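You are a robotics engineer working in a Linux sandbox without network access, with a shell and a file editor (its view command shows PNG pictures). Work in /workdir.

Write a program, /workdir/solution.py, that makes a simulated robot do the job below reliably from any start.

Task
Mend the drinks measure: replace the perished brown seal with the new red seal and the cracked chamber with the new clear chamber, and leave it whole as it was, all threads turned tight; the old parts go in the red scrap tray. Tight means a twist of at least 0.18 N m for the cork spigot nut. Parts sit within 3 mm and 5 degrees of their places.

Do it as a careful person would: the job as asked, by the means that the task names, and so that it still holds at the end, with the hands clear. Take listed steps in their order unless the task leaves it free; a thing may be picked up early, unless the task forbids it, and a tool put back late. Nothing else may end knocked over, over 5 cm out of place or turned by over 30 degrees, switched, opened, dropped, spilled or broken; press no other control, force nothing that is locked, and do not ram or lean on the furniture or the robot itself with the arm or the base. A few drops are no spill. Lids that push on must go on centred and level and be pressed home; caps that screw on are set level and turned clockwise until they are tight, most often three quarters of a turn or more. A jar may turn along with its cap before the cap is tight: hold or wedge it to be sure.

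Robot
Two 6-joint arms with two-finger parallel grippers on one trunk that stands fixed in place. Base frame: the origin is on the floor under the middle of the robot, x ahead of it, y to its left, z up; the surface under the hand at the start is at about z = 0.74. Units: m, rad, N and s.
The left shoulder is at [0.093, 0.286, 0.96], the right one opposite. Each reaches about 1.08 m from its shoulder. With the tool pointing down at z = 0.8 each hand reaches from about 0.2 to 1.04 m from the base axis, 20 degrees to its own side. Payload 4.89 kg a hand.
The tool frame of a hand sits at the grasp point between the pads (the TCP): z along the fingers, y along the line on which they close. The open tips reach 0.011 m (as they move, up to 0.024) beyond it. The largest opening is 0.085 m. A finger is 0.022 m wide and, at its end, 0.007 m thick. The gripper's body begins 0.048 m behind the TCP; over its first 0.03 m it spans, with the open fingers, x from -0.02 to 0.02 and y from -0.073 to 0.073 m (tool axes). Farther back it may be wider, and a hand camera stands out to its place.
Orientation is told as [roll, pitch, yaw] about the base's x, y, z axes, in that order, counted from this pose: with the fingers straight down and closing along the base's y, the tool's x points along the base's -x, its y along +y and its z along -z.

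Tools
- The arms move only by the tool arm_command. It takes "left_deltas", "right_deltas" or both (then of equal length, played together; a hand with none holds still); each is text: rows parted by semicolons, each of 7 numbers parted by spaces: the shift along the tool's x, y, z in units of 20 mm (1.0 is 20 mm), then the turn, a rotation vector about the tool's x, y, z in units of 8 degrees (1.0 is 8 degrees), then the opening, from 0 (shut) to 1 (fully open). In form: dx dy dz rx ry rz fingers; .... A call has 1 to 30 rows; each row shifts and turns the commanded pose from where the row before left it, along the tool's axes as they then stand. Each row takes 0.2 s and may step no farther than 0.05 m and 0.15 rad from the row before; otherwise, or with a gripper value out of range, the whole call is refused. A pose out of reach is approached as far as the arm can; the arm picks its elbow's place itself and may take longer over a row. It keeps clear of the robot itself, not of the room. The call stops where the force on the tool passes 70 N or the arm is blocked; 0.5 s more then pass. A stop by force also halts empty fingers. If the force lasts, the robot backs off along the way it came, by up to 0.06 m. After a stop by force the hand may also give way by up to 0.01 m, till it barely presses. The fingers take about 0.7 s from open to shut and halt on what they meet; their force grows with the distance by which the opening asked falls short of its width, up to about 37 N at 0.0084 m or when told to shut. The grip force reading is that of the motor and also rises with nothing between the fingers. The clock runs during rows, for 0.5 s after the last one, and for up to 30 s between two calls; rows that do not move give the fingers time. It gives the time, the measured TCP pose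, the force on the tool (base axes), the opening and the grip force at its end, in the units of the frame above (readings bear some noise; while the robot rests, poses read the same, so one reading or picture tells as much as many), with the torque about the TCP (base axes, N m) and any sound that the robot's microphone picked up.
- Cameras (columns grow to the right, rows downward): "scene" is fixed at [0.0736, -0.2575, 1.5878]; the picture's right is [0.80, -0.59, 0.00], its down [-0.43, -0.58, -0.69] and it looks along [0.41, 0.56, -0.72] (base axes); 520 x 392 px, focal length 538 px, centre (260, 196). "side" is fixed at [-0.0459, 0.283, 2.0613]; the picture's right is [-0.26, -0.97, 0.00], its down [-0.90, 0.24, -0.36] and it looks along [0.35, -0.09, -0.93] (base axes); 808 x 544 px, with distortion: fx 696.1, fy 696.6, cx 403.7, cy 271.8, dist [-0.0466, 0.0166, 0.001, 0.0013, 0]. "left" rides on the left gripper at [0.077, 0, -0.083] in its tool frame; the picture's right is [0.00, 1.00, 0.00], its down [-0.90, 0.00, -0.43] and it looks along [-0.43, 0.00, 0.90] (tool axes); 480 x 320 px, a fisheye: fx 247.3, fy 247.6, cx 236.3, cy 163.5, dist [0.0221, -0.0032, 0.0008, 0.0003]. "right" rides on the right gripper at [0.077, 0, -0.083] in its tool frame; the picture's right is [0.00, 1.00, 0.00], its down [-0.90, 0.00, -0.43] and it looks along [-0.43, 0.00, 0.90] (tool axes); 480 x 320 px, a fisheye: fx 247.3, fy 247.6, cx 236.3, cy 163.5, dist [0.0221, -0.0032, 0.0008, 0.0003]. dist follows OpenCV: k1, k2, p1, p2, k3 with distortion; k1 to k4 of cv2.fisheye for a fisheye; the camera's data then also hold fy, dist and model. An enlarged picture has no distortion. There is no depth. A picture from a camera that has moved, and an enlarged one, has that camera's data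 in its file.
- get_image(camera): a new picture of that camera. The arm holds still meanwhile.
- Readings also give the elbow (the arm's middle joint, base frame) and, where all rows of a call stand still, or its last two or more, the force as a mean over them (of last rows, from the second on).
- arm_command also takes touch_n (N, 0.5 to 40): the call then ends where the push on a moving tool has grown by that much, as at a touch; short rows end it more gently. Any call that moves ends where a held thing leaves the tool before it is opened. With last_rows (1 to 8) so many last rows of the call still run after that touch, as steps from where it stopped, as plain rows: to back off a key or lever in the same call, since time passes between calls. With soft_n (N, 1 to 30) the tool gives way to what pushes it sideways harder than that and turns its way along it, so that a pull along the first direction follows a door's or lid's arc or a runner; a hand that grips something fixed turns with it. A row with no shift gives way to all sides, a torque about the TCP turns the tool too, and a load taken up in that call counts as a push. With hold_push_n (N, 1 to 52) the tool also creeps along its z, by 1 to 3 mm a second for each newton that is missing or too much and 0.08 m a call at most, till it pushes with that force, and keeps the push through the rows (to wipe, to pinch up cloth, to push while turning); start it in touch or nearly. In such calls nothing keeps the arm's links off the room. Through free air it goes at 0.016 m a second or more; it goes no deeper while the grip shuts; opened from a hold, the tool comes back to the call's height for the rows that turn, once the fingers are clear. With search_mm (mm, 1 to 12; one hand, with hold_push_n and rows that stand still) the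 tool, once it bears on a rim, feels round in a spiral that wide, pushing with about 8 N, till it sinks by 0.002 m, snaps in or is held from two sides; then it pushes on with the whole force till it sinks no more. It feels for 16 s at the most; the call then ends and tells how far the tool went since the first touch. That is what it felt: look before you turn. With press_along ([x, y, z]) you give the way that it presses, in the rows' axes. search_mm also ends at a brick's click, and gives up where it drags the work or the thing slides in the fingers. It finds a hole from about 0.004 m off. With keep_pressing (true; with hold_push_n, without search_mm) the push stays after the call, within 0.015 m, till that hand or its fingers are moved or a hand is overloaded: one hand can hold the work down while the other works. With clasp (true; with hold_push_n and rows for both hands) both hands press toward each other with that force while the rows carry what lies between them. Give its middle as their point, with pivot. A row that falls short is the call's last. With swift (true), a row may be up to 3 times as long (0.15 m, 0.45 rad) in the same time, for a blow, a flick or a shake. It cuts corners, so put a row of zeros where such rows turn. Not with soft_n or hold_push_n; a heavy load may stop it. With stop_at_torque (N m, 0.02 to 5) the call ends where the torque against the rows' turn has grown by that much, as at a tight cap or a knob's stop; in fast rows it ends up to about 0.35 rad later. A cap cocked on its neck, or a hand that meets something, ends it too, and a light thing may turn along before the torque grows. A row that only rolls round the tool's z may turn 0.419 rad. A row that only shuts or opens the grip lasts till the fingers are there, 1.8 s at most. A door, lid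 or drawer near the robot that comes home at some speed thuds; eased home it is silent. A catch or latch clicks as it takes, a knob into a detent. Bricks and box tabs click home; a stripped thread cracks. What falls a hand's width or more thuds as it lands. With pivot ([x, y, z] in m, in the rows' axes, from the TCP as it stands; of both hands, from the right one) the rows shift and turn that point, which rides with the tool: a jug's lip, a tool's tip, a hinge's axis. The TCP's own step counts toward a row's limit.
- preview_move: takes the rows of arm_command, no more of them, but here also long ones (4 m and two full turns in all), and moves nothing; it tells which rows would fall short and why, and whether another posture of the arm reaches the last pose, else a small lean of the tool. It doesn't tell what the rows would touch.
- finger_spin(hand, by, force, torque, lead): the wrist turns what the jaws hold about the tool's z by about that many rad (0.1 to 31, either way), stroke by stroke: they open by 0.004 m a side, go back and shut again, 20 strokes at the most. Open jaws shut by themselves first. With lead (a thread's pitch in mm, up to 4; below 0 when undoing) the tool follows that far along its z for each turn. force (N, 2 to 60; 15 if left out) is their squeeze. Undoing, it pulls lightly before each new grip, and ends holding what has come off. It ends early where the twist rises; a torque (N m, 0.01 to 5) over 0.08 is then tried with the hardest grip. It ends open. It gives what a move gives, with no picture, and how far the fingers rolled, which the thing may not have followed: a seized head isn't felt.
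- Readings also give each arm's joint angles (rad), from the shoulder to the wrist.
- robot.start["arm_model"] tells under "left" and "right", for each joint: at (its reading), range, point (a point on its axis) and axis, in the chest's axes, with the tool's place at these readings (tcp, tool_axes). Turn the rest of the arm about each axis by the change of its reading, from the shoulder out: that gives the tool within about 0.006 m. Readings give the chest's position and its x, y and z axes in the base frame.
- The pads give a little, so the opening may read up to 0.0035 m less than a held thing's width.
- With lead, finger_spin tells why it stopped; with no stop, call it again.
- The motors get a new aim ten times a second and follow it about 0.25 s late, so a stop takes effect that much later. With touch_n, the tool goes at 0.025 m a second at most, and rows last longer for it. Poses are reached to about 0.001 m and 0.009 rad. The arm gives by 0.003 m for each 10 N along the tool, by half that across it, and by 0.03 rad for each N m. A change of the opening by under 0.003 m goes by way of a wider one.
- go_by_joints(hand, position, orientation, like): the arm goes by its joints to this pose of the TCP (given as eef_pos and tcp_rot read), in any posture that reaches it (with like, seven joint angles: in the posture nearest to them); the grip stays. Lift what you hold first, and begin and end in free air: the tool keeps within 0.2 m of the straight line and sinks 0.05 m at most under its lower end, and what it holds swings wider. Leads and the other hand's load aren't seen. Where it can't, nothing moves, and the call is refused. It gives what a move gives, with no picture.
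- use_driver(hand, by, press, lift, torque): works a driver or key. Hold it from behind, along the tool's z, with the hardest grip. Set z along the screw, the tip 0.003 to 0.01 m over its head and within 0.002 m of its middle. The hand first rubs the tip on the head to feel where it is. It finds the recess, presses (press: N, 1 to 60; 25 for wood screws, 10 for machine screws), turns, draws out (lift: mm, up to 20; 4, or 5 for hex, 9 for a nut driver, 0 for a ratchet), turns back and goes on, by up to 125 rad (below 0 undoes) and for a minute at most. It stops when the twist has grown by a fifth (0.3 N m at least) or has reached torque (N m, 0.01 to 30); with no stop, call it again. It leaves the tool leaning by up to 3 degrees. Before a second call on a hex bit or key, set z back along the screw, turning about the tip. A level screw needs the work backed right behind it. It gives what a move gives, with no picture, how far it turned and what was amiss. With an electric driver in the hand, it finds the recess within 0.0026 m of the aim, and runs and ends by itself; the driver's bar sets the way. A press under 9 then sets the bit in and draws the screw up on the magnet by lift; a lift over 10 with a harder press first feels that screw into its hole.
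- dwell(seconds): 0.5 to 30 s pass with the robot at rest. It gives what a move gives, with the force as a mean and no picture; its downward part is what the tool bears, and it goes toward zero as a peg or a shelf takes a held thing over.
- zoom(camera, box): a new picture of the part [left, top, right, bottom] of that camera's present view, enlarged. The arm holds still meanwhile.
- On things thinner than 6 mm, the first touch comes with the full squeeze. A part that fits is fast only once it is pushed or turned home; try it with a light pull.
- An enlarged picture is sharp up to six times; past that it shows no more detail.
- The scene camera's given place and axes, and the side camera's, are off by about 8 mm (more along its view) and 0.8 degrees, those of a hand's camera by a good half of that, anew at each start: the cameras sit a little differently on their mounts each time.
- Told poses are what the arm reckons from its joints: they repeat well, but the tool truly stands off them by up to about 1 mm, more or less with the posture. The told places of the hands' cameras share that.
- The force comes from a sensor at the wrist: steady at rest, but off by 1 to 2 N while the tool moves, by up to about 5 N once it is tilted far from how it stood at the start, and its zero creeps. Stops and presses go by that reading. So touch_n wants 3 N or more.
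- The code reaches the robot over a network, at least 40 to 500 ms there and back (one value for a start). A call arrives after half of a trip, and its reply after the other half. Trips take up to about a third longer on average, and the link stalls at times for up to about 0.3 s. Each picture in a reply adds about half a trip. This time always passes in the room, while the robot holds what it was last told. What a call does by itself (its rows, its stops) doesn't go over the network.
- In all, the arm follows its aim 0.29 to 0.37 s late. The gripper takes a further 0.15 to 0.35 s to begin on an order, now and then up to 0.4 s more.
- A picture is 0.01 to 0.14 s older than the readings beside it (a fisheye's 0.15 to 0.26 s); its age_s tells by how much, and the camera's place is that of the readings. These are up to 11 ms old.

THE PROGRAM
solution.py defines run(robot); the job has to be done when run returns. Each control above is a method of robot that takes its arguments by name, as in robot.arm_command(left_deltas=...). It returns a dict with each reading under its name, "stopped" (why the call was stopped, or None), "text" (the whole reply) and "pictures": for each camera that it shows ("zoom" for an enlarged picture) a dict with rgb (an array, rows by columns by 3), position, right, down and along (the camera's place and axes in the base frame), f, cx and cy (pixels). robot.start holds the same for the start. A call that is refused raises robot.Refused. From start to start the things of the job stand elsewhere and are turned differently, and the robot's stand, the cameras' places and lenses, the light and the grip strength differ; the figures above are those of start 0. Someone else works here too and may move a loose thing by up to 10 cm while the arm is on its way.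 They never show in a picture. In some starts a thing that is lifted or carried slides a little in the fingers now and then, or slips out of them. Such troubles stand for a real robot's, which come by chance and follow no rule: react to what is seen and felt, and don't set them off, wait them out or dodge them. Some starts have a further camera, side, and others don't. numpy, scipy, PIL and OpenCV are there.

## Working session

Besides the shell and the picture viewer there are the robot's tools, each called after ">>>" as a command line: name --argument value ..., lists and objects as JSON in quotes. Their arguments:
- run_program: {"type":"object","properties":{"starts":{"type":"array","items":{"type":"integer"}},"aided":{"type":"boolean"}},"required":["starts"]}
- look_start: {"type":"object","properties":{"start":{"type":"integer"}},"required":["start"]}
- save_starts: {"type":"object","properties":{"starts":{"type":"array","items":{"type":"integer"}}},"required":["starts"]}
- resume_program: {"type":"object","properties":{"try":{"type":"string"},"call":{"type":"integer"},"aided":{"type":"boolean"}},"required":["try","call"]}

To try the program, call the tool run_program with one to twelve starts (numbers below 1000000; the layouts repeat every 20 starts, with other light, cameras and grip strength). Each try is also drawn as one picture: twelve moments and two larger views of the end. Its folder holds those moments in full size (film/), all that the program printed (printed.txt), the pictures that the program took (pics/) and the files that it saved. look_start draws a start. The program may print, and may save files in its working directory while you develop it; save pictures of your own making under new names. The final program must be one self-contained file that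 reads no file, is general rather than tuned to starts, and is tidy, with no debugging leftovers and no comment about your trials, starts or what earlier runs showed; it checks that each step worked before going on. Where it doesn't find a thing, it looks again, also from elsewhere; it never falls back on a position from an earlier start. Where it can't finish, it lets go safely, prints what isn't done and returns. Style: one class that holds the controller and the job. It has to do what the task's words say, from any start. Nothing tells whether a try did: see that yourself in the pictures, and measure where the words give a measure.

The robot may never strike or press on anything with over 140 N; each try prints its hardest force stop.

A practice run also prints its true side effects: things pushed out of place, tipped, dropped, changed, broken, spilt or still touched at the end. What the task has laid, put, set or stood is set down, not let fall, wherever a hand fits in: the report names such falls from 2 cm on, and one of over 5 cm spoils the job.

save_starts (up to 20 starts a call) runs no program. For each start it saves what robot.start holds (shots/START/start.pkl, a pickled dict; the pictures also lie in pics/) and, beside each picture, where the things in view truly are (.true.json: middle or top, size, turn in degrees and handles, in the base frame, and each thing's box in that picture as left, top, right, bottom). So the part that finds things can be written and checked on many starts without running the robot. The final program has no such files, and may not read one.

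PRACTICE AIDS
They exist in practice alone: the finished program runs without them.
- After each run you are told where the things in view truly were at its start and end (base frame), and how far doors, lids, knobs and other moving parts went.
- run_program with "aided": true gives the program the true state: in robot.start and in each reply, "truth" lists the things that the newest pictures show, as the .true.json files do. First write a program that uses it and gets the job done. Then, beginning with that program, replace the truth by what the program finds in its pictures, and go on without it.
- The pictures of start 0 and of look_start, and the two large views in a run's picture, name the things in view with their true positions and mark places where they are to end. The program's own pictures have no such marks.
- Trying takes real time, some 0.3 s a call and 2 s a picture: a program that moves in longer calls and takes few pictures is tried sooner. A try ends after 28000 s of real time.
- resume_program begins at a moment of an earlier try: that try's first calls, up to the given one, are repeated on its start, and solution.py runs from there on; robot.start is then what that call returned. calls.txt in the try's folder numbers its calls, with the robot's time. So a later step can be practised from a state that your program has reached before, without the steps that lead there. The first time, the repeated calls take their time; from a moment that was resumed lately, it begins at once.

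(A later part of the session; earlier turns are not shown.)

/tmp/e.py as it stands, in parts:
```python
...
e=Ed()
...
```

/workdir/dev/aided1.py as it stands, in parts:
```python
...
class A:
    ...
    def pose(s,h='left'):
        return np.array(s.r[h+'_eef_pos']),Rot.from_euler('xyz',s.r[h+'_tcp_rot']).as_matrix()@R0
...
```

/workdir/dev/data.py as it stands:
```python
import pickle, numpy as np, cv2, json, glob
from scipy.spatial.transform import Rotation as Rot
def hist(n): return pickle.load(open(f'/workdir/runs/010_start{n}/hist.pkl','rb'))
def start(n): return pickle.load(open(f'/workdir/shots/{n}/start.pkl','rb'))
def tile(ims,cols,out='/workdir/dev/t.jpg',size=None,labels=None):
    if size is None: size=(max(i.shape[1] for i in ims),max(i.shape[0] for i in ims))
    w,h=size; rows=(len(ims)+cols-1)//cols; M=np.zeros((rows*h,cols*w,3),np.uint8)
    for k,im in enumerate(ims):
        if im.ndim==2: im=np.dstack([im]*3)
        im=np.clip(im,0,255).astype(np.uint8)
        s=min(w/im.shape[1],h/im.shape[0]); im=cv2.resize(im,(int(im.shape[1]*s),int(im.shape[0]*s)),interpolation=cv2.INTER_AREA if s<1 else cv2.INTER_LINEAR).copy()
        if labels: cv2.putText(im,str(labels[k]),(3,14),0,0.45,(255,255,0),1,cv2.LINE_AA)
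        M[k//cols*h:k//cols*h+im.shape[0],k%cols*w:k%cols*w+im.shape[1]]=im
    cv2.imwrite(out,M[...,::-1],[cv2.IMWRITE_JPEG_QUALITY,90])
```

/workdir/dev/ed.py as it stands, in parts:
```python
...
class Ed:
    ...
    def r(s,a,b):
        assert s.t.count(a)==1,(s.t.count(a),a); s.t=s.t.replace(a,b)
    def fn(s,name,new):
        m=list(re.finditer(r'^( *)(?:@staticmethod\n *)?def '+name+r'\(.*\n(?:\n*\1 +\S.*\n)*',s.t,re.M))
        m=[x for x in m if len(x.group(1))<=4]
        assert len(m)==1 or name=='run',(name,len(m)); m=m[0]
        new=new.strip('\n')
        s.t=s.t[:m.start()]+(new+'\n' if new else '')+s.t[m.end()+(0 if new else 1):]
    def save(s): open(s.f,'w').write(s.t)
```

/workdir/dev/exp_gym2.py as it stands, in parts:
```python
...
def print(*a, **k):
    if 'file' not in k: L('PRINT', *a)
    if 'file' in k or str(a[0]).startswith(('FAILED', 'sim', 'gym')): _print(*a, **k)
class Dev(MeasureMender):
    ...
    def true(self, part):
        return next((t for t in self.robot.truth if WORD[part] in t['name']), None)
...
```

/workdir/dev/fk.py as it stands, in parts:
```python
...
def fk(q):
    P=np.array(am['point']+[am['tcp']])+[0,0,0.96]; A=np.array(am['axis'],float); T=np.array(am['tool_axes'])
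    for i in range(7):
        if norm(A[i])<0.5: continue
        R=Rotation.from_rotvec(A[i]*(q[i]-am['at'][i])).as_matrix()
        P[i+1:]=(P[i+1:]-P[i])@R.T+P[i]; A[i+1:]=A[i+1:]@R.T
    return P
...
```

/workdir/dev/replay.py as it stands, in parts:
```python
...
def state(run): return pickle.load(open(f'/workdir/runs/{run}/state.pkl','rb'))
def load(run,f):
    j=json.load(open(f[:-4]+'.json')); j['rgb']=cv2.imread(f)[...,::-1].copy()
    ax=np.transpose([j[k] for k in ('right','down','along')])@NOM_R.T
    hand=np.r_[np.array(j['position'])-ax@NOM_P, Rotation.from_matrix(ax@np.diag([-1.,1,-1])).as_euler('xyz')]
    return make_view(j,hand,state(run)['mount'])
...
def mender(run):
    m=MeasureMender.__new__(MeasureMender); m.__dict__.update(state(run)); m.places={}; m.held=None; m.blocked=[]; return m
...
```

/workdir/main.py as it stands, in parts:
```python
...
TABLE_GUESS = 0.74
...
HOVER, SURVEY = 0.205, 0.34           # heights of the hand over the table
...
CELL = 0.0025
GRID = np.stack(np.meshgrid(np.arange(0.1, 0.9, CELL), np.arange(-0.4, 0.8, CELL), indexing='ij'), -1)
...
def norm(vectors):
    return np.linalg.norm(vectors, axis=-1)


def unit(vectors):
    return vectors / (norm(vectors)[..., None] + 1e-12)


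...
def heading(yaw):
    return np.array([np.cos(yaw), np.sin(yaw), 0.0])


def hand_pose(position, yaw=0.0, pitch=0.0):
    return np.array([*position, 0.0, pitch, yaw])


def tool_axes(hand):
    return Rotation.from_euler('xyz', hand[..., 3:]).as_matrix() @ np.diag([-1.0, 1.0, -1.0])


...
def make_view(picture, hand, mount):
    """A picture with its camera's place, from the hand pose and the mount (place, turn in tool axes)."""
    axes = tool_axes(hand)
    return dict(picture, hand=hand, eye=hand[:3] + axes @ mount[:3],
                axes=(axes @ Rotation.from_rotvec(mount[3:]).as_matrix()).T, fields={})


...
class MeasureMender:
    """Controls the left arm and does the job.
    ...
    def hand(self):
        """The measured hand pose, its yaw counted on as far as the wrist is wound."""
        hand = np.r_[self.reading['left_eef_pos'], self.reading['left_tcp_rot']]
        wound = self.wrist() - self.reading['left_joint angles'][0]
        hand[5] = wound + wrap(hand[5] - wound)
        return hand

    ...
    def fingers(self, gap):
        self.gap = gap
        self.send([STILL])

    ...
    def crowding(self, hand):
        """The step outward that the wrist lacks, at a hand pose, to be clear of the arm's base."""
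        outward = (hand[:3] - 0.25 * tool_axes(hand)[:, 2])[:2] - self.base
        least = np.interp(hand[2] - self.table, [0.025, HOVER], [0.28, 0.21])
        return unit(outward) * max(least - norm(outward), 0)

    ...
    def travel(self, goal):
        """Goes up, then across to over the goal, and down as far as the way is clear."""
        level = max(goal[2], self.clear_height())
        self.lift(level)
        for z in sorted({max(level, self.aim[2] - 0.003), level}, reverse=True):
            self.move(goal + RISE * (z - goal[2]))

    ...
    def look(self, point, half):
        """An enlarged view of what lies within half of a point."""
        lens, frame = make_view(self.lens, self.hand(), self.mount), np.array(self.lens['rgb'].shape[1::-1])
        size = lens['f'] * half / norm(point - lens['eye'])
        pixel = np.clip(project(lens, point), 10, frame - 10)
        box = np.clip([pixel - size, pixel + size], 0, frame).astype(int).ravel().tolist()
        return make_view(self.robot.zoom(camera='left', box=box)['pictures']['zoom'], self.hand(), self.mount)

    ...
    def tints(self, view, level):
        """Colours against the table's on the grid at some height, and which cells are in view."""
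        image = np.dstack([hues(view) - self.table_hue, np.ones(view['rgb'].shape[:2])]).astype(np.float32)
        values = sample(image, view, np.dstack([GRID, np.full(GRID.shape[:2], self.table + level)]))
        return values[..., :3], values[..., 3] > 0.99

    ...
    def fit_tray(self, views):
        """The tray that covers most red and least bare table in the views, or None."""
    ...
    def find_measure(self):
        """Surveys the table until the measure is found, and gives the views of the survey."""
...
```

```bash
cd /workdir && sed -n 800,1200p main.py
```

```text
        shape, pose = part.shape, self.find(part)
        goal = self.plan_grasp(part, pose)
        self.travel(goal)
        self.fingers(width(shape) + 0.014)
        self.move(goal + RISE * min(0.06, self.aim[2] - goal[2]))
        self.failed.append(goal)
        if not self.lower(goal):
            raise RuntimeError('something was in the way')
        if len(self.failed) < 3 and not self.confirm(part, pose, self.look(pose.middle, 0.048)):
            raise RuntimeError('it is no longer between the fingers')
        self.fingers(0)
        if abs(self.reading['left_finger_gap'] - width(shape)) > 0.003:
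            self.fingers(width(shape) + 0.014)
            raise RuntimeError('the fingers did not close on it properly')
        self.failed.pop()
        hand = self.hand()
        squared = tool_axes(hand) * [1, 0, 1]
        self.hold = Pose((pose.middle - hand[:3]) @ squared, unit(pose.axis @ squared))
        self.held = part
        outward = pose.middle[:2] - self.rod
        if part is NUT and self.on_rod(pose):
            self.unscrew()
        elif norm(outward) < 0.055 and pose.middle[2] < self.table + 0.045:
            # The measure overhangs its plate.
            self.move(self.aim + RISE * 0.004)
            self.move(self.aim + np.r_[0.06 * unit(outward) - outward, 0, 0, 0, 0], step=0.005, touch=8)
        self.lift()

    def release(self, floor=None):
        """Lets go of the part, which stands on a floor if one is given, and rises clear."""
        part, hand = self.held, self.hand()
        pose = Pose(hand[:3] + tool_axes(hand) @ self.hold.middle, tool_axes(hand) @ self.hold.axis)
        self.places[part] = resting(part.shape, pose.middle, floor, pose.axis) if floor else pose
        self.held = None
        self.fingers(width(part.shape) + 0.012)
        self.lift()

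    def set_down(self, level, near, room):
        """Sets the held part down on a free spot, and lets go only once it bears on something."""
        floor = self.table + level
        self.check_hold()
        spot, yaw, pitch = self.plan_placing(self.free_spots(self.held, level, near, room), floor)
        self.travel(self.placing(spot, floor, yaw, pitch))
        self.check_hold()
        goal = self.placing(spot, floor, yaw, pitch)
        self.move(goal + RISE * 0.04)
        if not self.move(goal + RISE * 0.006, step=0.005, touch=4):
            self.move(goal - RISE * 0.025, step=0.002, touch=3)
        early = self.hand()[2] - goal[2]
        if early > 0.005 and not self.failed:
            self.failed.append(goal)
            self.clutter |= norm(GRID - spot) < 0.025
            raise RuntimeError('something was under it')
        self.release(floor if abs(early) < 0.005 else None)

    def park(self):
        self.set_down(0.0, self.rod - [0.05, 0], 0.065)

    def put_aside(self, part):
        self.park()
        if self.find(part).middle[2] > self.table + 0.035:
            raise RuntimeError('it is not on the table')

    def scrap(self, part):
        self.set_down(TRAY_FLOOR, self.tray.middle + 0.035 * heading(self.tray.yaw)[:2], 0.04)
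        self.find_tray()
        if not self.in_tray(part):
            raise RuntimeError('it is not in the tray')

    def in_tray(self, part):
        pose = self.find(part)
        bottom = pose.middle[2] - depth(part.shape, pose.axis) - self.table
        return tray_distance(self.tray, pose.middle) < -0.015 and bottom < TRAY_FLOOR + 0.006

    def line_up(self, level, yaw):
        """Brings the held part over the rod, and gives the hand pose that has its foot at a level."""
        part, floor = self.held, self.table + level
        most_lean = 0.035 if part is NUT else 0.1
        if abs(self.lean()) < most_lean:
            self.travel(self.placing(self.rod, floor, yaw, 0.0))
            self.check_hold()
        goal = self.placing(self.rod, floor, yaw, -self.lean())
        if abs(self.lean()) > most_lean or goal[2] - finger_reach(part.shape) < self.table + part.seat + 0.001:
            raise RuntimeError('it needs a fresh grip')
        return goal

    def push_home(self, goal):
        """Pushes the held part down, feeling round where it is held up; tells whether it got to its seat."""
        for attempt in range(3):
            if attempt:
                self.send([STILL] * 2, hold_push_n=8, search_mm=4)
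                self.aim = self.hand()
                goal[:2] = self.aim[:2]
            if self.aim[2] < goal[2] + 0.003 or not self.move(goal + RISE * 0.003, step=0.004, trim=0, touch=5):
                self.move(goal - RISE * 0.005, step=0.002, trim=0, touch=5)
            if self.hand()[2] < goal[2] + 0.0025:
                return True
        return False

    def slide_on(self, level, yaw=0.0):
        """Lowers the held part over the rod until its foot bears at a level."""
        entry = level + 0.009 if self.held.shape.clear else ROD_TIP + 0.002
        for _ in range(3):
            goal = self.line_up(level, yaw)
            if self.lower(goal + RISE * (entry - level)) and self.push_home(goal):
                return
        raise RuntimeError('it does not go down to its seat')

    def fit(self, part):
        self.slide_on(part.seat)
        self.release(self.table + part.seat)
        self.check_seated(part)

    def check_seated(self, part):
        seated = resting(part.shape, self.rod, self.table + part.seat)
        pose = self.places[part] = self.inspect(part, seated) or self.find(part)
        if not self.on_rod(pose) or norm(pose.middle - seated.middle) > 0.003:
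            raise RuntimeError('it is not on its seat')
        self.places[part] = seated

    def nut_is_caught(self):
        """Tries the gripped nut with a light pull; if the thread holds it, the hand goes back."""
        start = self.aim
        caught = self.move(start + RISE * 0.007, step=0.0015, trim=0, touch=5)
        if caught:
            self.move(start, trim=0)
        return caught

    def regrip_nut(self, level, wrist):
        """Takes the nut afresh with the wrist wound back; gives the torque read with open fingers."""
        self.fingers(width(SPIGOT) + 0.011)
        self.aim = self.hand()
        self.move(hand_pose([*self.rod, level], self.aim[5]), trim=0)
        self.twist(self.wrist() - wrist)
        idle = self.torque()
        self.fingers(0)
        return idle

    def unscrew(self):
        for stroke in range(12):
            if stroke:
                self.regrip_nut(self.aim[2], -WRIST_RANGE)
            self.twist(self.wrist() - WRIST_RANGE, LEAD)
            if not self.nut_is_caught():
                return
        self.release()
        raise RuntimeError('it does not come off')

    def screw_on(self, part):
        """Starts the held nut on the rod, runs it down and turns it tight."""
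        self.slide_on(THREAD_START, self.aim[5] + WRIST_RANGE - self.wrist())
        self.twist(self.wrist() + WRIST_RANGE, LEAD, pivot=self.hold.middle.tolist())
        self.aim = self.hand()
        if not self.nut_is_caught():
            raise RuntimeError('the thread did not catch')
        try:
            self.run_down()
        finally:
            if self.held:
                self.release(self.table + part.seat)
        self.check_seated(part)

    def run_down(self):
        """Turns the nut in long strokes until it resists, then draws it up."""
        level = self.grasp(NUT, resting(SPIGOT, self.rod, self.table + NUT.seat + LEAD), 0.0, 0.0)[2]
        for _ in range(14):
            self.regrip_nut(level, WRIST_RANGE)
            if self.twist(2 * WRIST_RANGE, LEAD, stop_at_torque=0.14) and self.draw_up(level):
                return
        raise RuntimeError('it does not get tight')

    def draw_up(self, level):
        """Turns the nut in short steps for as long as it resists; tells whether it got tight."""
        idle, twists = self.regrip_nut(level, max(self.wrist(), 0.0)), []
        while self.wrist() > -WRIST_RANGE and (len(twists) < 5 or max(twists[-5:]) > 0.1):
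            self.twist(0.13)
            twists.append(self.torque() - idle)
            if twists[-1] > VERY_TIGHT or sum(twist > TIGHT for twist in twists) > 3:
                return True
        return False

    # ------------------------------------------------------------ the job

    def transfer(self, part, place):
        """Takes a part from wherever it is to where place puts it, trying again after mishaps."""
        self.failed = []
        for _ in range(8):
            try:
                if self.held:
                    self.lift()
                    self.park()
                if part in SCRAP:
                    self.find_tray()
                self.pick(part)
                return place(part)
            except RuntimeError as mishap:
                print(f'{part.name}: {mishap}')
        raise RuntimeError(f'the {part.name} could not be moved')

    def take_stock(self):
        """Moves the right hand aside and finds the measure, the tray and the new parts."""
        self.robot.arm_command(right_deltas='; '.join(['0 -2.2 0 0 0 0 1'] * 7))
        views = self.find_measure()
        self.calibrate()
        self.feel_height()
        views = [make_view(view, view['hand'], self.mount) for view in views]
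        for part in (NUT, TOP, OLD_CHAMBER, OLD_SEAL):
            self.places[part] = resting(part.shape, self.rod, self.table + part.seat)
        self.map_clutter(views)
        self.tray = self.fit_tray(views)
        self.find_tray()
        self.clutter &= tray_distance(self.tray, GRID) > 0.012
        for part in (NEW_SEAL, NEW_CHAMBER):
            for guess in self.candidates(part, views, [UP])[:1]:
                self.places[part] = guess
            self.clutter &= norm(GRID - self.find(part).middle[:2]) > 0.03

    def check_scrap(self):
        self.find_tray()
        for part in SCRAP:
            if not self.in_tray(part):
                self.transfer(part, self.scrap)

    def withdraw(self):
        """Puts down what is still held and leaves the hand open, high over the table."""
        for _ in range(3):
            try:
                if self.held:
                    self.lift()
                    self.park()
                self.lift(self.table + SURVEY)
                return self.fingers(FULL_GAP)
            except (RuntimeError, self.robot.Refused) as mishap:
                print(f'withdrawing: {mishap}')

    def run(self):
        steps = [('find the measure, the tray and the new parts', self.take_stock),
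                 ('take off the nut', self.transfer, NUT, self.put_aside),
                 ('take off the chrome top', self.transfer, TOP, self.put_aside),
                 ('scrap the cracked chamber', self.transfer, OLD_CHAMBER, self.scrap),
                 ('scrap the perished seal', self.transfer, OLD_SEAL, self.scrap),
                 ('fit the new seal', self.transfer, NEW_SEAL, self.fit),
                 ('fit the new chamber', self.transfer, NEW_CHAMBER, self.fit),
                 ('fit the chrome top', self.transfer, TOP, self.fit),
                 ('screw the nut tight', self.transfer, NUT, self.screw_on),
                 ('check the scrap tray', self.check_scrap)]
        try:
            while steps:
                _, action, *arguments = steps[0]
                action(*arguments)
                steps.pop(0)
            print('The measure is mended.')
        except (RuntimeError, LookupError, self.robot.Refused) as trouble:
            print(f'Stopped: {trouble}. Not done: {"; ".join(step[0] for step in steps)}.')
        self.withdraw()


def run(robot):
    MeasureMender(robot).run()
```

```bash
cd /workdir && ls && ls dev && ls shots | head -50 && cat dev/replay.py && cat dev/fk.py && cat dev/log.py
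```

```text
dev
main.py
pics
runs
shots
solution.py
start0
aided1.py
base.py
cal0.pkl
cal0.py
data.py
e1.py
e2.py
e3.py
e4.py
e5.py
e6.py
e7.py
ed.py
ev10.py
ev11.py
ev2.py
ev3.py
ev4.py
ev5.py
ev6.py
ev7.py
ev8.py
ev9.py
ev_inspect.py
exp_drop.py
exp_gym.py
exp_gym2.py
exp_search.py
exp_torque.py
fk.py
log.py
m_left.jpg
m_right.jpg
m_scene.jpg
main_013.py
main_018.py
margins.py
mont.py
picsat.py
r1.py
r2.py
replay.py
show.sh
startkey.py
summ.py
t.jpg
t1.py
t2.jpg
t2.py
t3.py
t4.py
t5.py
tile.py
vis.py
0
1
10
11
12
13
14
15
16
17
18
19
2
3
4
5
6
7
8
9
import sys, json, glob, re, cv2, pickle, numpy as np
sys.path.insert(0,'/workdir/dev'); sys.path.insert(0,'/workdir')
from data import tile, start
import main as M
from main import *
np.set_printoptions(precision=4, suppress=True, linewidth=200)
_s=start(0); _l=_s['pictures']['left']; _h=np.r_[_s['left_eef_pos'],_s['left_tcp_rot']]; _a=tool_axes(_h)
NOM_R=_a.T@np.transpose([_l[k] for k in ('right','down','along')]); NOM_P=np.array([0.077,0,-0.083])
def zooms(run):
    ts=[float(l.split()[1]) for l in open(f'/workdir/runs/{run}/calls.txt') if l.split()[-1]=='zoom']
    fs=sorted(glob.glob(f'/workdir/runs/{run}/pics/*zoom.png'),key=lambda f:int(f.split('/')[-1].split('_')[0]))
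    return list(zip(ts,fs))
def state(run): return pickle.load(open(f'/workdir/runs/{run}/state.pkl','rb'))
def load(run,f):
    j=json.load(open(f[:-4]+'.json')); j['rgb']=cv2.imread(f)[...,::-1].copy()
    ax=np.transpose([j[k] for k in ('right','down','along')])@NOM_R.T
    hand=np.r_[np.array(j['position'])-ax@NOM_P, Rotation.from_matrix(ax@np.diag([-1.,1,-1])).as_euler('xyz')]
    return make_view(j,hand,state(run)['mount'])
def views(run,t0,t1): return [dict(load(run,f),t=t) for t,f in zooms(run) if t0<=t<=t1]
def mender(run):
    m=MeasureMender.__new__(MeasureMender); m.__dict__.update(state(run)); m.places={}; m.held=None; m.blocked=[]; return m
def draw(view,shape=None,pose=None,gain=1.0):
    im=np.clip(view['rgb']*gain,0,255).astype(np.uint8).copy()
    if shape:
        for p in project(view,pose.middle+outline(shape,pose,view['eye'])[0]): cv2.circle(im,(int(p[0]*8),int(p[1]*8)),8,(0,255,0),-1,cv2.LINE_AA,3)
    return im
if __name__=='__main__':
    ims=[];labs=[]
    for a in sys.argv[1:]:
        run,t0,t1=a.split(':')
        for v in views(run,float(t0),float(t1)): ims.append(v['rgb']); labs.append(f'{run[4:]} {v["t"]}')
    tile(ims,4,size=(380,380),labels=labs); print(labs)
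from replay import *
am=start(0)['arm_model']['left']
def fk(q):
    P=np.array(am['point']+[am['tcp']])+[0,0,0.96]; A=np.array(am['axis'],float); T=np.array(am['tool_axes'])
    for i in range(7):
        if norm(A[i])<0.5: continue
        R=Rotation.from_rotvec(A[i]*(q[i]-am['at'][i])).as_matrix()
        P[i+1:]=(P[i+1:]-P[i])@R.T+P[i]; A[i+1:]=A[i+1:]@R.T
    return P
if __name__=='__main__':
  for f in sorted(glob.glob('/workdir/runs/022_start*/log.txt')):
    for l in open(f):
        if 'ARM' in l and 'left the tool' not in l:
            q=json.loads(l[l.rindex('['):]); P=fk(q); print(f[-15:-8],l.split()[1],l[l.find('hand):')+6:][:50],'elbow',P[3].round(2),'w1',P[4].round(2),'w2',P[5].round(2),'tcp',P[7].round(2))


# ---- dev only
import sys, time, traceback, pickle
np.set_printoptions(precision=4, suppress=True, linewidth=200)
_log = open('log.txt', 'w')
def L(*a): print(*a, file=_log, flush=True)
def _wrapm(name, after):
    f = getattr(MeasureMender, name)
    def g(s, *a, **k):
        r = f(s, *a, **k); after(s, r, *a, **k); return r
    setattr(MeasureMender, name, g)
def _t(s): return f"t={s.reading['time']:.0f}"
_last = {}
_ref = refine
def refine(*a, **k):
    r = _ref(*a, **k); _last.setdefault('all', []).append(r); return r
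def _sc(pose=None):
    fits = [f for f in _last.pop('all', []) if pose is None or norm(f[1].middle - pose) < 0.002]
    return round(float(max([f[0] for f in fits], default=0)), 2)
_wrapm('inspect', lambda s, r, part, guess: L(_t(s), 'inspect', part.name, guess.middle, '->', r and (r.middle, r.axis), 'score', _sc(r and r.middle)))
_wrapm('confirm', lambda s, r, part, guess, v: L(_t(s), 'confirm', part.name, guess.middle, '->', r and ((r.middle - guess.middle) * 1e3).round(1), 'score', _sc()))
_wrapm('fit_head', lambda s, r, *a: L(_t(s), 'head', r and r[1], 'score', _sc()))
_wrapm('calibrate', lambda s, r: L(_t(s), 'cal', s.mount, s.rod))
_wrapm('feel_height', lambda s, r: L(_t(s), 'table', s.table, s.mount))
_wrapm('find_tray', lambda s, r: L(_t(s), 'tray', s.tray))
_wrapm('check_hold', lambda s, r: L(_t(s), 'hold', s.held.name, s.hold.middle, round(np.degrees(s.lean()), 1), s.reading['left_finger_gap'], 'score', _sc()))
_wrapm('choose', lambda s, r, part, o: L(_t(s), 'choose', r, len(o)))
_wrapm('candidates', lambda s, r, part, *a: L(_t(s), 'cands', part.name, *[p.middle.round(3) for p in r[:4]], _sc()))
_wrapm('torque', lambda s, r: L(_t(s), 'torque', round(r, 3), s.wrist(), s.force(), s.hand()[:3]))
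_wrapm('send', lambda s, r, rows, **k: 'search_mm' in k and L(_t(s), 'SEARCH', r, s.hand()[:3], s.force(), [l for l in s.reading['text'].split('\n') if not l.startswith(('left_', 'right_', 'chest', 'truth'))][1:]))
_wrapm('pick', lambda s, r, part: L(_t(s), 'picked', part.name, s.hold.middle))
_wrapm('twist', lambda s, r, a, lead=0, **k: lead and L(_t(s), 'twist', round(a, 2), r, s.hand()[:3], s.force(), s.reading['left_torque'][2]))
_wrapm('move', lambda s, r, goal, step=0.04, trim=0.3, touch=None: touch and (r or trim != 0.3) and L(_t(s), '  move', 'TOUCH' if r else '', goal[:3], 'err', ((s.hand() - goal)[:5] * 1e3).round(1), s.force()))
def run(robot):
    t0 = time.time(); m = None
    try:
        m = (globals().get('Dev') or MeasureMender)(robot); m.run()
    except Exception: traceback.print_exc(file=sys.stdout)
    print('sim', m.reading['time'], 'real', round(time.time() - t0), 'cpu', round(time.process_time()))
    pickle.dump({k: getattr(m, k) for k in ('clutter', 'mount', 'rod', 'table', 'table_hue')}, open('state.pkl', 'wb'))
```

View /workdir/start0/pics/000_left.png

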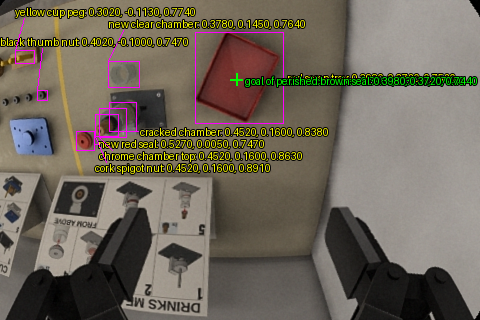

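```bash
cd /workdir && cat dev/data.py && cat > dev/w1.py <<'E'
from replay import *
ims=[];labs=[]
for i in range(20):
    s=start(i); ims.append(s['pictures']['left']['rgb']); labs.append(str(i)); print(i,np.round(s['left_eef_pos'],3),np.round(s['left_tcp_rot'],2), np.round(s['arm_model']['left']['point'][0],3))
tile(ims,4,size=(400,267),labels=labs)
E
cd dev && python3 w1.py
```

```text
import pickle, numpy as np, cv2, json, glob
from scipy.spatial.transform import Rotation as Rot
def hist(n): return pickle.load(open(f'/workdir/runs/010_start{n}/hist.pkl','rb'))
def start(n): return pickle.load(open(f'/workdir/shots/{n}/start.pkl','rb'))
def tile(ims,cols,out='/workdir/dev/t.jpg',size=None,labels=None):
    if size is None: size=(max(i.shape[1] for i in ims),max(i.shape[0] for i in ims))
    w,h=size; rows=(len(ims)+cols-1)//cols; M=np.zeros((rows*h,cols*w,3),np.uint8)
    for k,im in enumerate(ims):
        if im.ndim==2: im=np.dstack([im]*3)
        im=np.clip(im,0,255).astype(np.uint8)
        s=min(w/im.shape[1],h/im.shape[0]); im=cv2.resize(im,(int(im.shape[1]*s),int(im.shape[0]*s)),interpolation=cv2.INTER_AREA if s<1 else cv2.INTER_LINEAR).copy()
        if labels: cv2.putText(im,str(labels[k]),(3,14),0,0.45,(255,255,0),1,cv2.LINE_AA)
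        M[k//cols*h:k//cols*h+im.shape[0],k%cols*w:k%cols*w+im.shape[1]]=im
    cv2.imwrite(out,M[...,::-1],[cv2.IMWRITE_JPEG_QUALITY,90])
0 [0.422 0.37  1.164] [ 0.  0. -0.] [0.06 0.42 0.  ]
1 [0.496 0.47  1.14 ] [0. 0. 0.] [0.06 0.42 0.  ]
2 [0.459 0.523 1.173] [ 0.  0. -0.] [0.06 0.42 0.  ]
3 [0.376 0.416 1.128] [ 0. -0.  0.] [0.06 0.42 0.  ]
4 [0.405 0.388 1.106] [0. 0. 0.] [0.06 0.42 0.  ]
5 [0.584 0.492 1.125] [0. 0. 0.] [0.06 0.42 0.  ]
6 [0.346 0.441 1.161] [0. 0. 0.] [0.06 0.42 0.  ]
7 [0.423 0.487 1.115] [0. 0. 0.] [0.06 0.42 0.  ]
8 [0.425 0.445 1.098] [0. 0. 0.] [0.06 0.42 0.  ]
9 [0.516 0.394 1.103] [0. 0. 0.] [0.06 0.42 0.  ]
10 [0.426 0.364 1.171] [0. 0. 0.] [0.06 0.42 0.  ]
11 [0.393 0.494 1.181] [0. 0. 0.] [0.06 0.42 0.  ]
12 [0.53 0.44 1.19] [0. 0. 0.] [0.06 0.42 0.  ]
13 [0.501 0.406 1.173] [-0.  0.  0.] [0.06 0.42 0.  ]
14 [0.461 0.446 1.092] [0. 0. 0.] [0.06 0.42 0.  ]
15 [0.5   0.446 1.109] [0. 0. 0.] [0.06 0.42 0.  ]
16 [0.42 0.37 1.13] [0. 0. 0.] [0.06 0.42 0.  ]
17 [0.346 0.519 1.173] [ 0.  0. -0.] [0.06 0.42 0.  ]
18 [0.384 0.408 1.146] [ 0.  0. -0.] [0.06 0.42 0.  ]
19 [0.515 0.361 1.174] [0. 0. 0.] [0.06 0.42 0.  ]
```

View /workdir/dev/t.jpg

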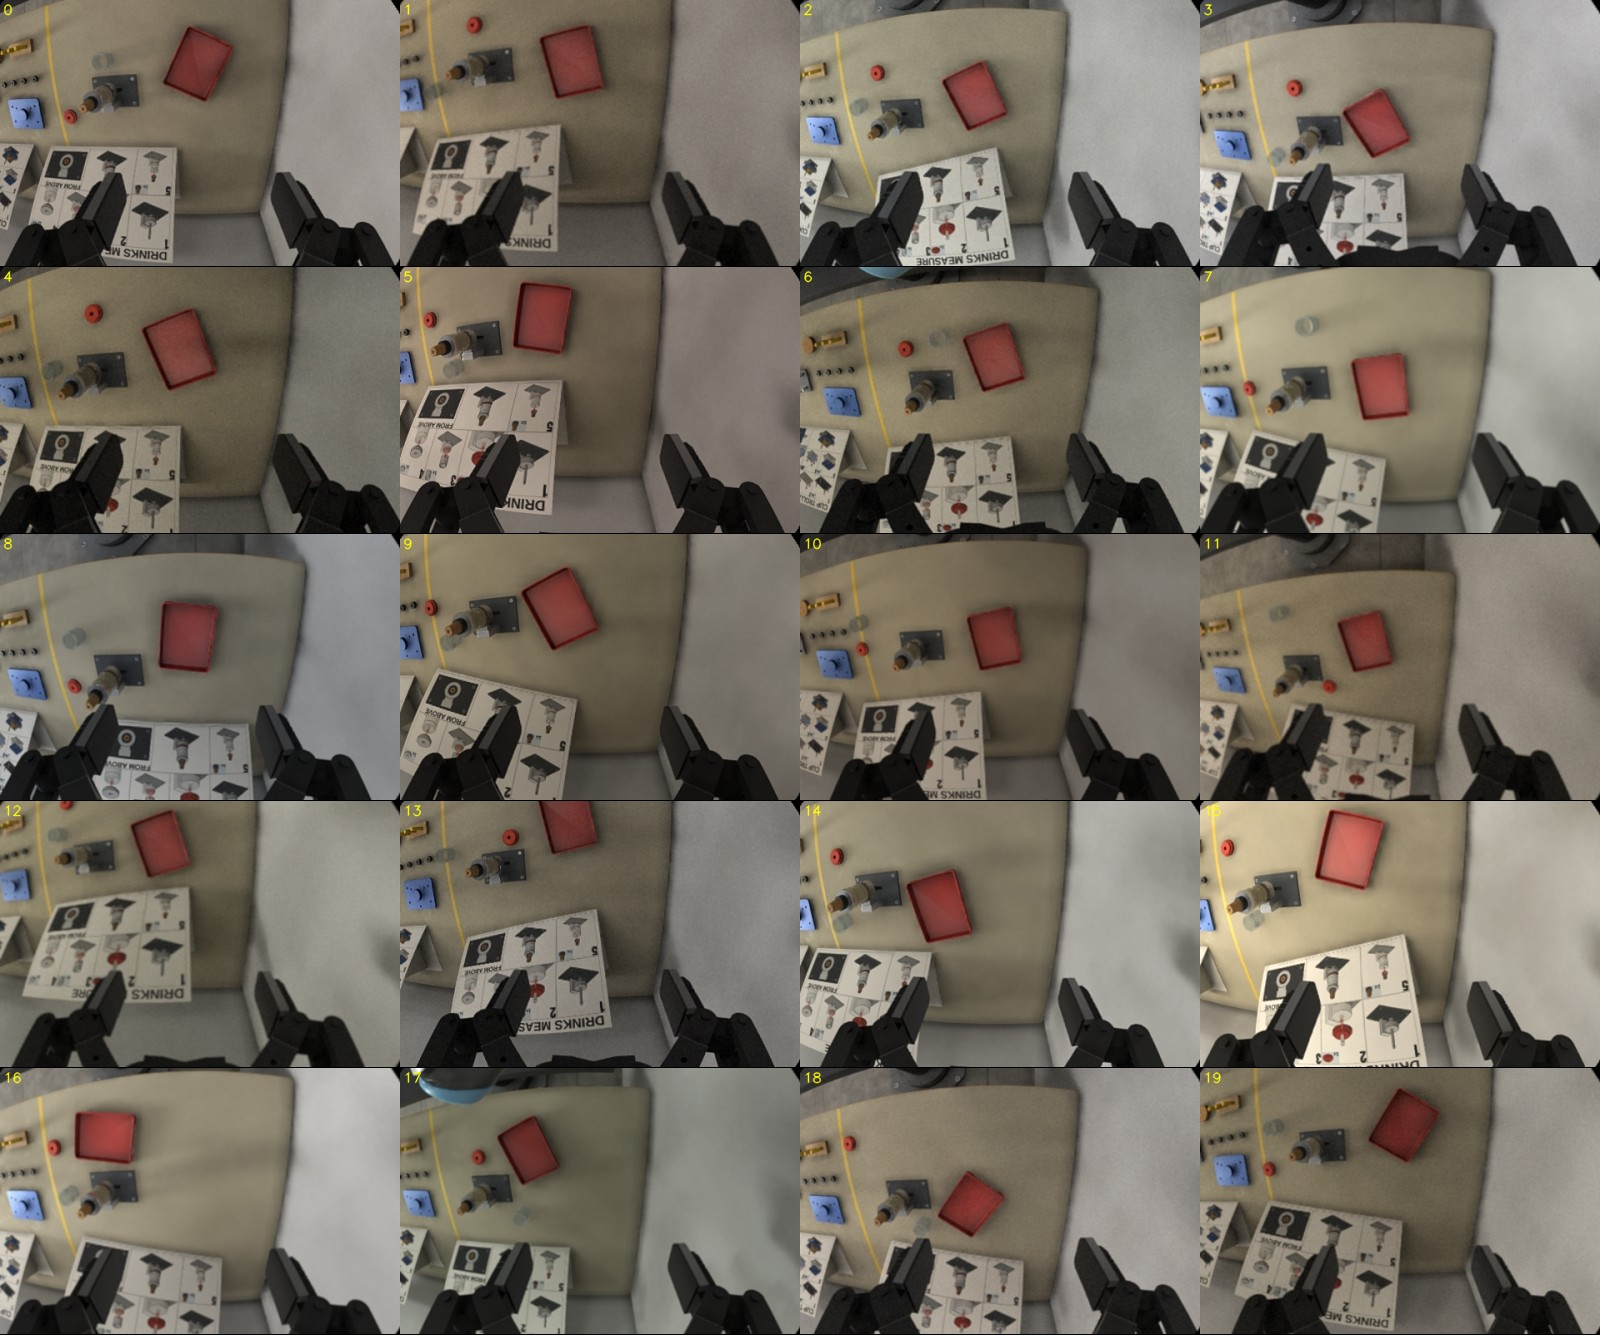

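```bash
cd /workdir/dev && cat > w2.py <<'E'
from replay import *
for i in range(20):
    s=start(i); run=None
    p=s['pictures']['left']; h=np.r_[s['left_eef_pos'],s['left_tcp_rot']]
    ax=tool_axes(h); turn=Rotation.from_matrix(ax.T@np.transpose([p[k] for k in ('right','down','along')]))
    mount=np.r_[(p['position']-h[:3])@ax,turn.as_rotvec()]
    v=make_view(p,h,mount)
    tr=json.load(open(glob.glob(f'/workdir/shots/{i}/pics/*left.true.json')[0]))
    tr=tr if isinstance(tr,list) else tr.get('things',tr)
    if i==0: print(tr[:2] if isinstance(tr,list) else tr)
    m=MeasureMender.__new__(MeasureMender); m.table=0.74; m.table_hue=np.zeros(3)
    t,seen=m.tints(v,0)
    reg=seen&(np.abs(GRID[...,0]-0.4)<0.15)&(np.abs(GRID[...,1]-0.3)<0.2)
    m.table_hue=np.median(t[reg],0)
    t,seen=m.tints(v,0)
    bare=(seen&(norm(t[...,:2])<0.07)).sum(0)*CELL
    ys=GRID[0,:,1]
    nut=[e for e in tr if 'cork' in e['name']]
    print(i, nut and nut[0].get('middle'), ys[bare>0.1].max().round(3), bare[(ys>0.5)][::8].round(2))
E
python3 w2.py
```

```text
[{'name': 'new red seal', 'centre': [0.527, 0.005, 0.747], 'size': [0.044, 0.044, 0.014], 'yaw': -154.0, 'tilt': 0, 'foot_top_z': [0.74, 0.754], 'box': [76, 131, 94, 150]}, {'name': 'new clear chamber', 'centre': [0.378, 0.145, 0.764], 'size': [0.044, 0.044, 0.048], 'yaw': -112.0, 'tilt': 0, 'foot_top_z': [0.74, 0.788], 'box': [108, 61, 139, 87]}]
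0 None 0.595 [0.66 0.66 0.67 0.67 0.67 0.   0.   0.   0.   0.   0.   0.   0.   0.   0.   0.  ]
1 None 0.64 [0.58 0.58 0.58 0.58 0.58 0.58 0.58 0.25 0.   0.   0.   0.   0.   0.   0.   0.  ]
2 None 0.695 [0.22 0.27 0.4  0.59 0.62 0.61 0.61 0.61 0.61 0.61 0.   0.   0.   0.   0.   0.  ]
3 None 0.64 [0.67 0.65 0.66 0.66 0.66 0.66 0.56 0.33 0.   0.   0.   0.   0.   0.   0.   0.  ]
4 None 0.6 [0.67 0.67 0.67 0.68 0.68 0.12 0.   0.04 0.   0.02 0.01 0.02 0.   0.   0.   0.  ]
5 None 0.635 [0.49 0.49 0.5  0.5  0.5  0.5  0.5  0.   0.   0.   0.   0.   0.   0.   0.   0.  ]
6 None 0.693 [0.5  0.71 0.71 0.68 0.69 0.69 0.69 0.69 0.68 0.58 0.   0.   0.   0.   0.   0.  ]
7 None 0.698 [0.48 0.62 0.65 0.65 0.66 0.66 0.66 0.66 0.66 0.66 0.   0.   0.   0.   0.   0.  ]
8 None 0.685 [0.46 0.46 0.44 0.44 0.44 0.5  0.5  0.46 0.42 0.4  0.   0.   0.   0.   0.   0.  ]
9 None 0.588 [0.56 0.56 0.57 0.57 0.57 0.   0.   0.   0.   0.   0.   0.   0.   0.   0.   0.  ]
10 None 0.59 [0.65 0.65 0.65 0.65 0.64 0.   0.   0.   0.   0.   0.   0.   0.   0.   0.   0.  ]
11 None 0.64 [0.48 0.52 0.5  0.61 0.61 0.61 0.61 0.48 0.   0.   0.   0.   0.   0.   0.   0.  ]
12 None 0.588 [0.56 0.56 0.56 0.56 0.56 0.   0.   0.   0.   0.   0.   0.   0.   0.   0.   0.  ]
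13 None 0.59 [0.58 0.58 0.59 0.59 0.58 0.   0.   0.   0.   0.   0.   0.   0.   0.   0.   0.  ]
14 None 0.593 [0.61 0.61 0.61 0.61 0.61 0.   0.   0.   0.   0.   0.   0.   0.   0.   0.   0.  ]
15 None 0.593 [0.48 0.57 0.58 0.58 0.58 0.   0.   0.   0.   0.   0.   0.   0.   0.   0.   0.  ]
16 None 0.598 [0.66 0.66 0.66 0.66 0.65 0.06 0.   0.   0.   0.   0.   0.   0.   0.   0.   0.  ]
17 None 0.648 [0.7  0.7  0.7  0.72 0.7  0.7  0.7  0.7  0.   0.   0.   0.   0.   0.   0.   0.  ]
18 None 0.603 [0.66 0.66 0.66 0.66 0.66 0.65 0.   0.   0.   0.   0.   0.   0.   0.   0.   0.  ]
19 None 0.6 [0.58 0.58 0.58 0.59 0.59 0.14 0.   0.   0.   0.   0.   0.   0.   0.   0.   0.  ]
```

```bash
cd /workdir && cat dev/ed.py && python3 - <<'E'
import sys; sys.path.insert(0,'dev')
from ed import Ed
e=Ed()
e.r('''        self.table = TABLE_GUESS
''','''        self.table = TABLE_GUESS
        self.wall = np.inf                # y of the table's left edge, where a wall stands
''')
e.fn('crowding','''    def crowding(self, hand):
        """The step that a hand pose lacks for the wrist to clear the arm's base, and the forearm the wall."""
        along = tool_axes(hand)[:, 2]
        wrist = hand[:3] - 0.25 * along
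        outward = wrist[:2] - self.base
        least = np.interp(hand[2] - self.table, [0.025, HOVER], [0.28, 0.21])
        left = heading(np.arctan2(outward[1], outward[0]) + np.arccos(-0.138 / max(norm(outward), least)))
        forearm = wrist + 0.127 * left + 0.1 * unit(np.cross(left, along))
        return unit(outward) * max(least - norm(outward), 0) - [0, max(forearm[1] + 0.075 - self.wall, 0)]
''')
e.r('''    def overview(self, spot, yaw=0.0):
        """A view from high up of the table round a spot, clear of the fingers."""
        spot = np.clip(spot[:2], [0.3, -0.15], [0.62, 0.42])
        self.travel(hand_pose([*spot, self.table + SURVEY], yaw))
        return self.look(np.array([*spot, self.table]), 0.185)
''','''    def look_from(self, hand, point, half):
        """Looks at a point from a hand pose, or from as near that as the arm has room."""
        self.travel(hand + np.r_[self.crowding(hand), 0, 0, 0, 0])
        return self.look(point, half)

    def overview(self, spot, yaw=0.0):
        """A view from high up of the table round a spot, clear of the fingers."""
        spot = np.clip(spot[:2], [0.3, -0.15], [0.62, 0.42])
        return self.look_from(hand_pose([*spot, self.table + SURVEY], yaw), np.r_[spot, self.table], 0.185)
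''')
e.r('''        hand = hand_pose([*pose.middle[:2], level], facing + swing)
        hand[:2] += self.crowding(hand)
        self.travel(hand)
        return self.look(pose.middle, 0.06)
''','''        return self.look_from(hand_pose([*pose.middle[:2], level], facing + swing), pose.middle, 0.06)
''')
e.r('''            self.travel(hand_pose([*tray.middle + [0.05, 0], self.table + 0.27]))
            tray = self.fit_tray([self.look(np.array([*tray.middle, self.table]), 0.2)])
''','''            hand = hand_pose([*tray.middle + [0.05, 0], self.table + 0.27])
            tray = self.fit_tray([self.look_from(hand, np.r_[tray.middle, self.table], 0.2)])
''')
e.r('''        self.travel(hand)
        view = self.look(guess.middle, 0.04 + reach)
''','''        view = self.look_from(hand, guess.middle, 0.04 + reach)
''')
e.r('''    def candidates(self, part, views, axes):
''','''    def find_wall(self, view):
        tint, seen = self.tints(view, 0)
        bare_lengths = CELL * np.sum(seen & (norm(tint[..., :2]) < 0.08), 0)
        self.wall = GRID[0, bare_lengths > bare_lengths.max() / 2, 1].max()

    def candidates(self, part, views, axes):
''')
e.r('''        self.robot.arm_command(right_deltas='; '.join(['0 -2.2 0 0 0 0 1'] * 7))
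        views = self.find_measure()
''','''        self.robot.arm_command(right_deltas='; '.join(['0 -2.2 0 0 0 0 1'] * 7))
        first_view = make_view(self.lens, self.hand(), self.mount)
        views = self.find_measure()
        self.find_wall(first_view)
''')
e.save()
E
ls runs | tail -20; ls runs/021_start28/pics | head -5; grep -c . runs/021_start28/calls.txt
```

```text
import re
class Ed:
    def __init__(s,f='/workdir/main.py'): s.f=f; s.t=open(f).read()
    def r(s,a,b):
        assert s.t.count(a)==1,(s.t.count(a),a); s.t=s.t.replace(a,b)
    def fn(s,name,new):
        m=list(re.finditer(r'^( *)(?:@staticmethod\n *)?def '+name+r'\(.*\n(?:\n*\1 +\S.*\n)*',s.t,re.M))
        m=[x for x in m if len(x.group(1))<=4]
        assert len(m)==1 or name=='run',(name,len(m)); m=m[0]
        new=new.strip('\n')
        s.t=s.t[:m.start()]+(new+'\n' if new else '')+s.t[m.end()+(0 if new else 1):]
    def save(s): open(s.f,'w').write(s.t)
018_start26
018_start27
019_start21
020_start21
021_start21
021_start28
021_start29
021_start30
021_start31
021_start32
021_start33
021_start34
021_start35
021_start36
022_start21
022_start24
022_start26
022_start32
022_start33
022_start36
000_left.json
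000_left.png
000_right.json
000_right.png
000_scene.json
376
```

```bash
cd /workdir/dev && cat > w3.py <<'E'
from replay import *
from fk import fk, am
for run in sorted(glob.glob('/workdir/runs/0[12][178]_start*/state.pkl')):
    run=run.split('/')[-2]
    m=mender(run)
    f=sorted(glob.glob(f'/workdir/runs/{run}/pics/*_left.png'))[0]
    v=load(run,f); m.find_wall(v); print(run,(m.wall-m.rod[1]).round(3),end='; ')
print()
m.base=np.array([0.06,0.42]); m.wall=0.0; rng=np.random.default_rng(0)
for k in range(8):
    q=np.array([-0.236,-0.356,0,1.806,1.447,1.574,-0.237])+rng.normal(size=7)*[0.3,0.1,0,0.1,0.3,0.4,1]+[0,0.4,0,0,-0.3,0,0]
    P=fk(q); al=unit(P[7]-P[6]); 
    # hand pose with this tool z
    yaw=np.arctan2(-al[1],-al[0]); pitch=np.arccos(-al[2]); h=hand_pose(P[7],yaw,pitch)
    print(P[7].round(2),round(pitch,2),(tool_axes(h)[:,2]-al).round(2),'fk',P[4,1].round(3),P[3,1].round(3),'model',(-m.crowding(h)[1]-0.075).round(3))
E
python3 w3.py
```

```text
011_start7 0.314; 017_start12 0.433; 017_start15 0.432; 017_start16 0.433; 017_start19 0.435; 017_start4 0.433; 017_start9 0.432; 018_start20 0.432; 018_start21 0.432; 018_start22 0.435; 018_start23 0.432; 018_start24 0.435; 018_start25 0.433; 018_start26 0.433; 018_start27 0.432; 021_start21 0.432; 021_start28 0.432; 021_start29 0.432; 021_start30 0.435; 021_start31 0.433; 021_start32 0.435; 021_start33 0.432; 021_start34 0.432; 021_start35 0.433; 021_start36 0.433; 
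[0.35 0.38 1.05] 0.87 [-0. -0.  0.] fk 0.49 0.416 model 0.489
[0.43 0.07 1.15] 1.04 [-0. -0.  0.] fk 0.395 0.414 model 0.399
[0.38 0.6  1.07] 0.62 [-0.  0.  0.] fk 0.628 0.407 model 0.627
[0.31 0.17 1.03] 0.75 [-0. -0.  0.] fk 0.35 0.415 model 0.351
[0.38 0.46 1.03] 0.78 [-0. -0.  0.] fk 0.561 0.424 model 0.561
[0.5  0.22 1.04] 0.56 [-0. -0.  0.] fk 0.46 0.412 model 0.462
[0.53 0.38 1.06] 0.83 [-0.  0.  0.] fk 0.342 0.404 model 0.337
[0.4  0.11 1.03] 0.73 [-0. -0. -0.] fk 0.349 0.408 model 0.351
```

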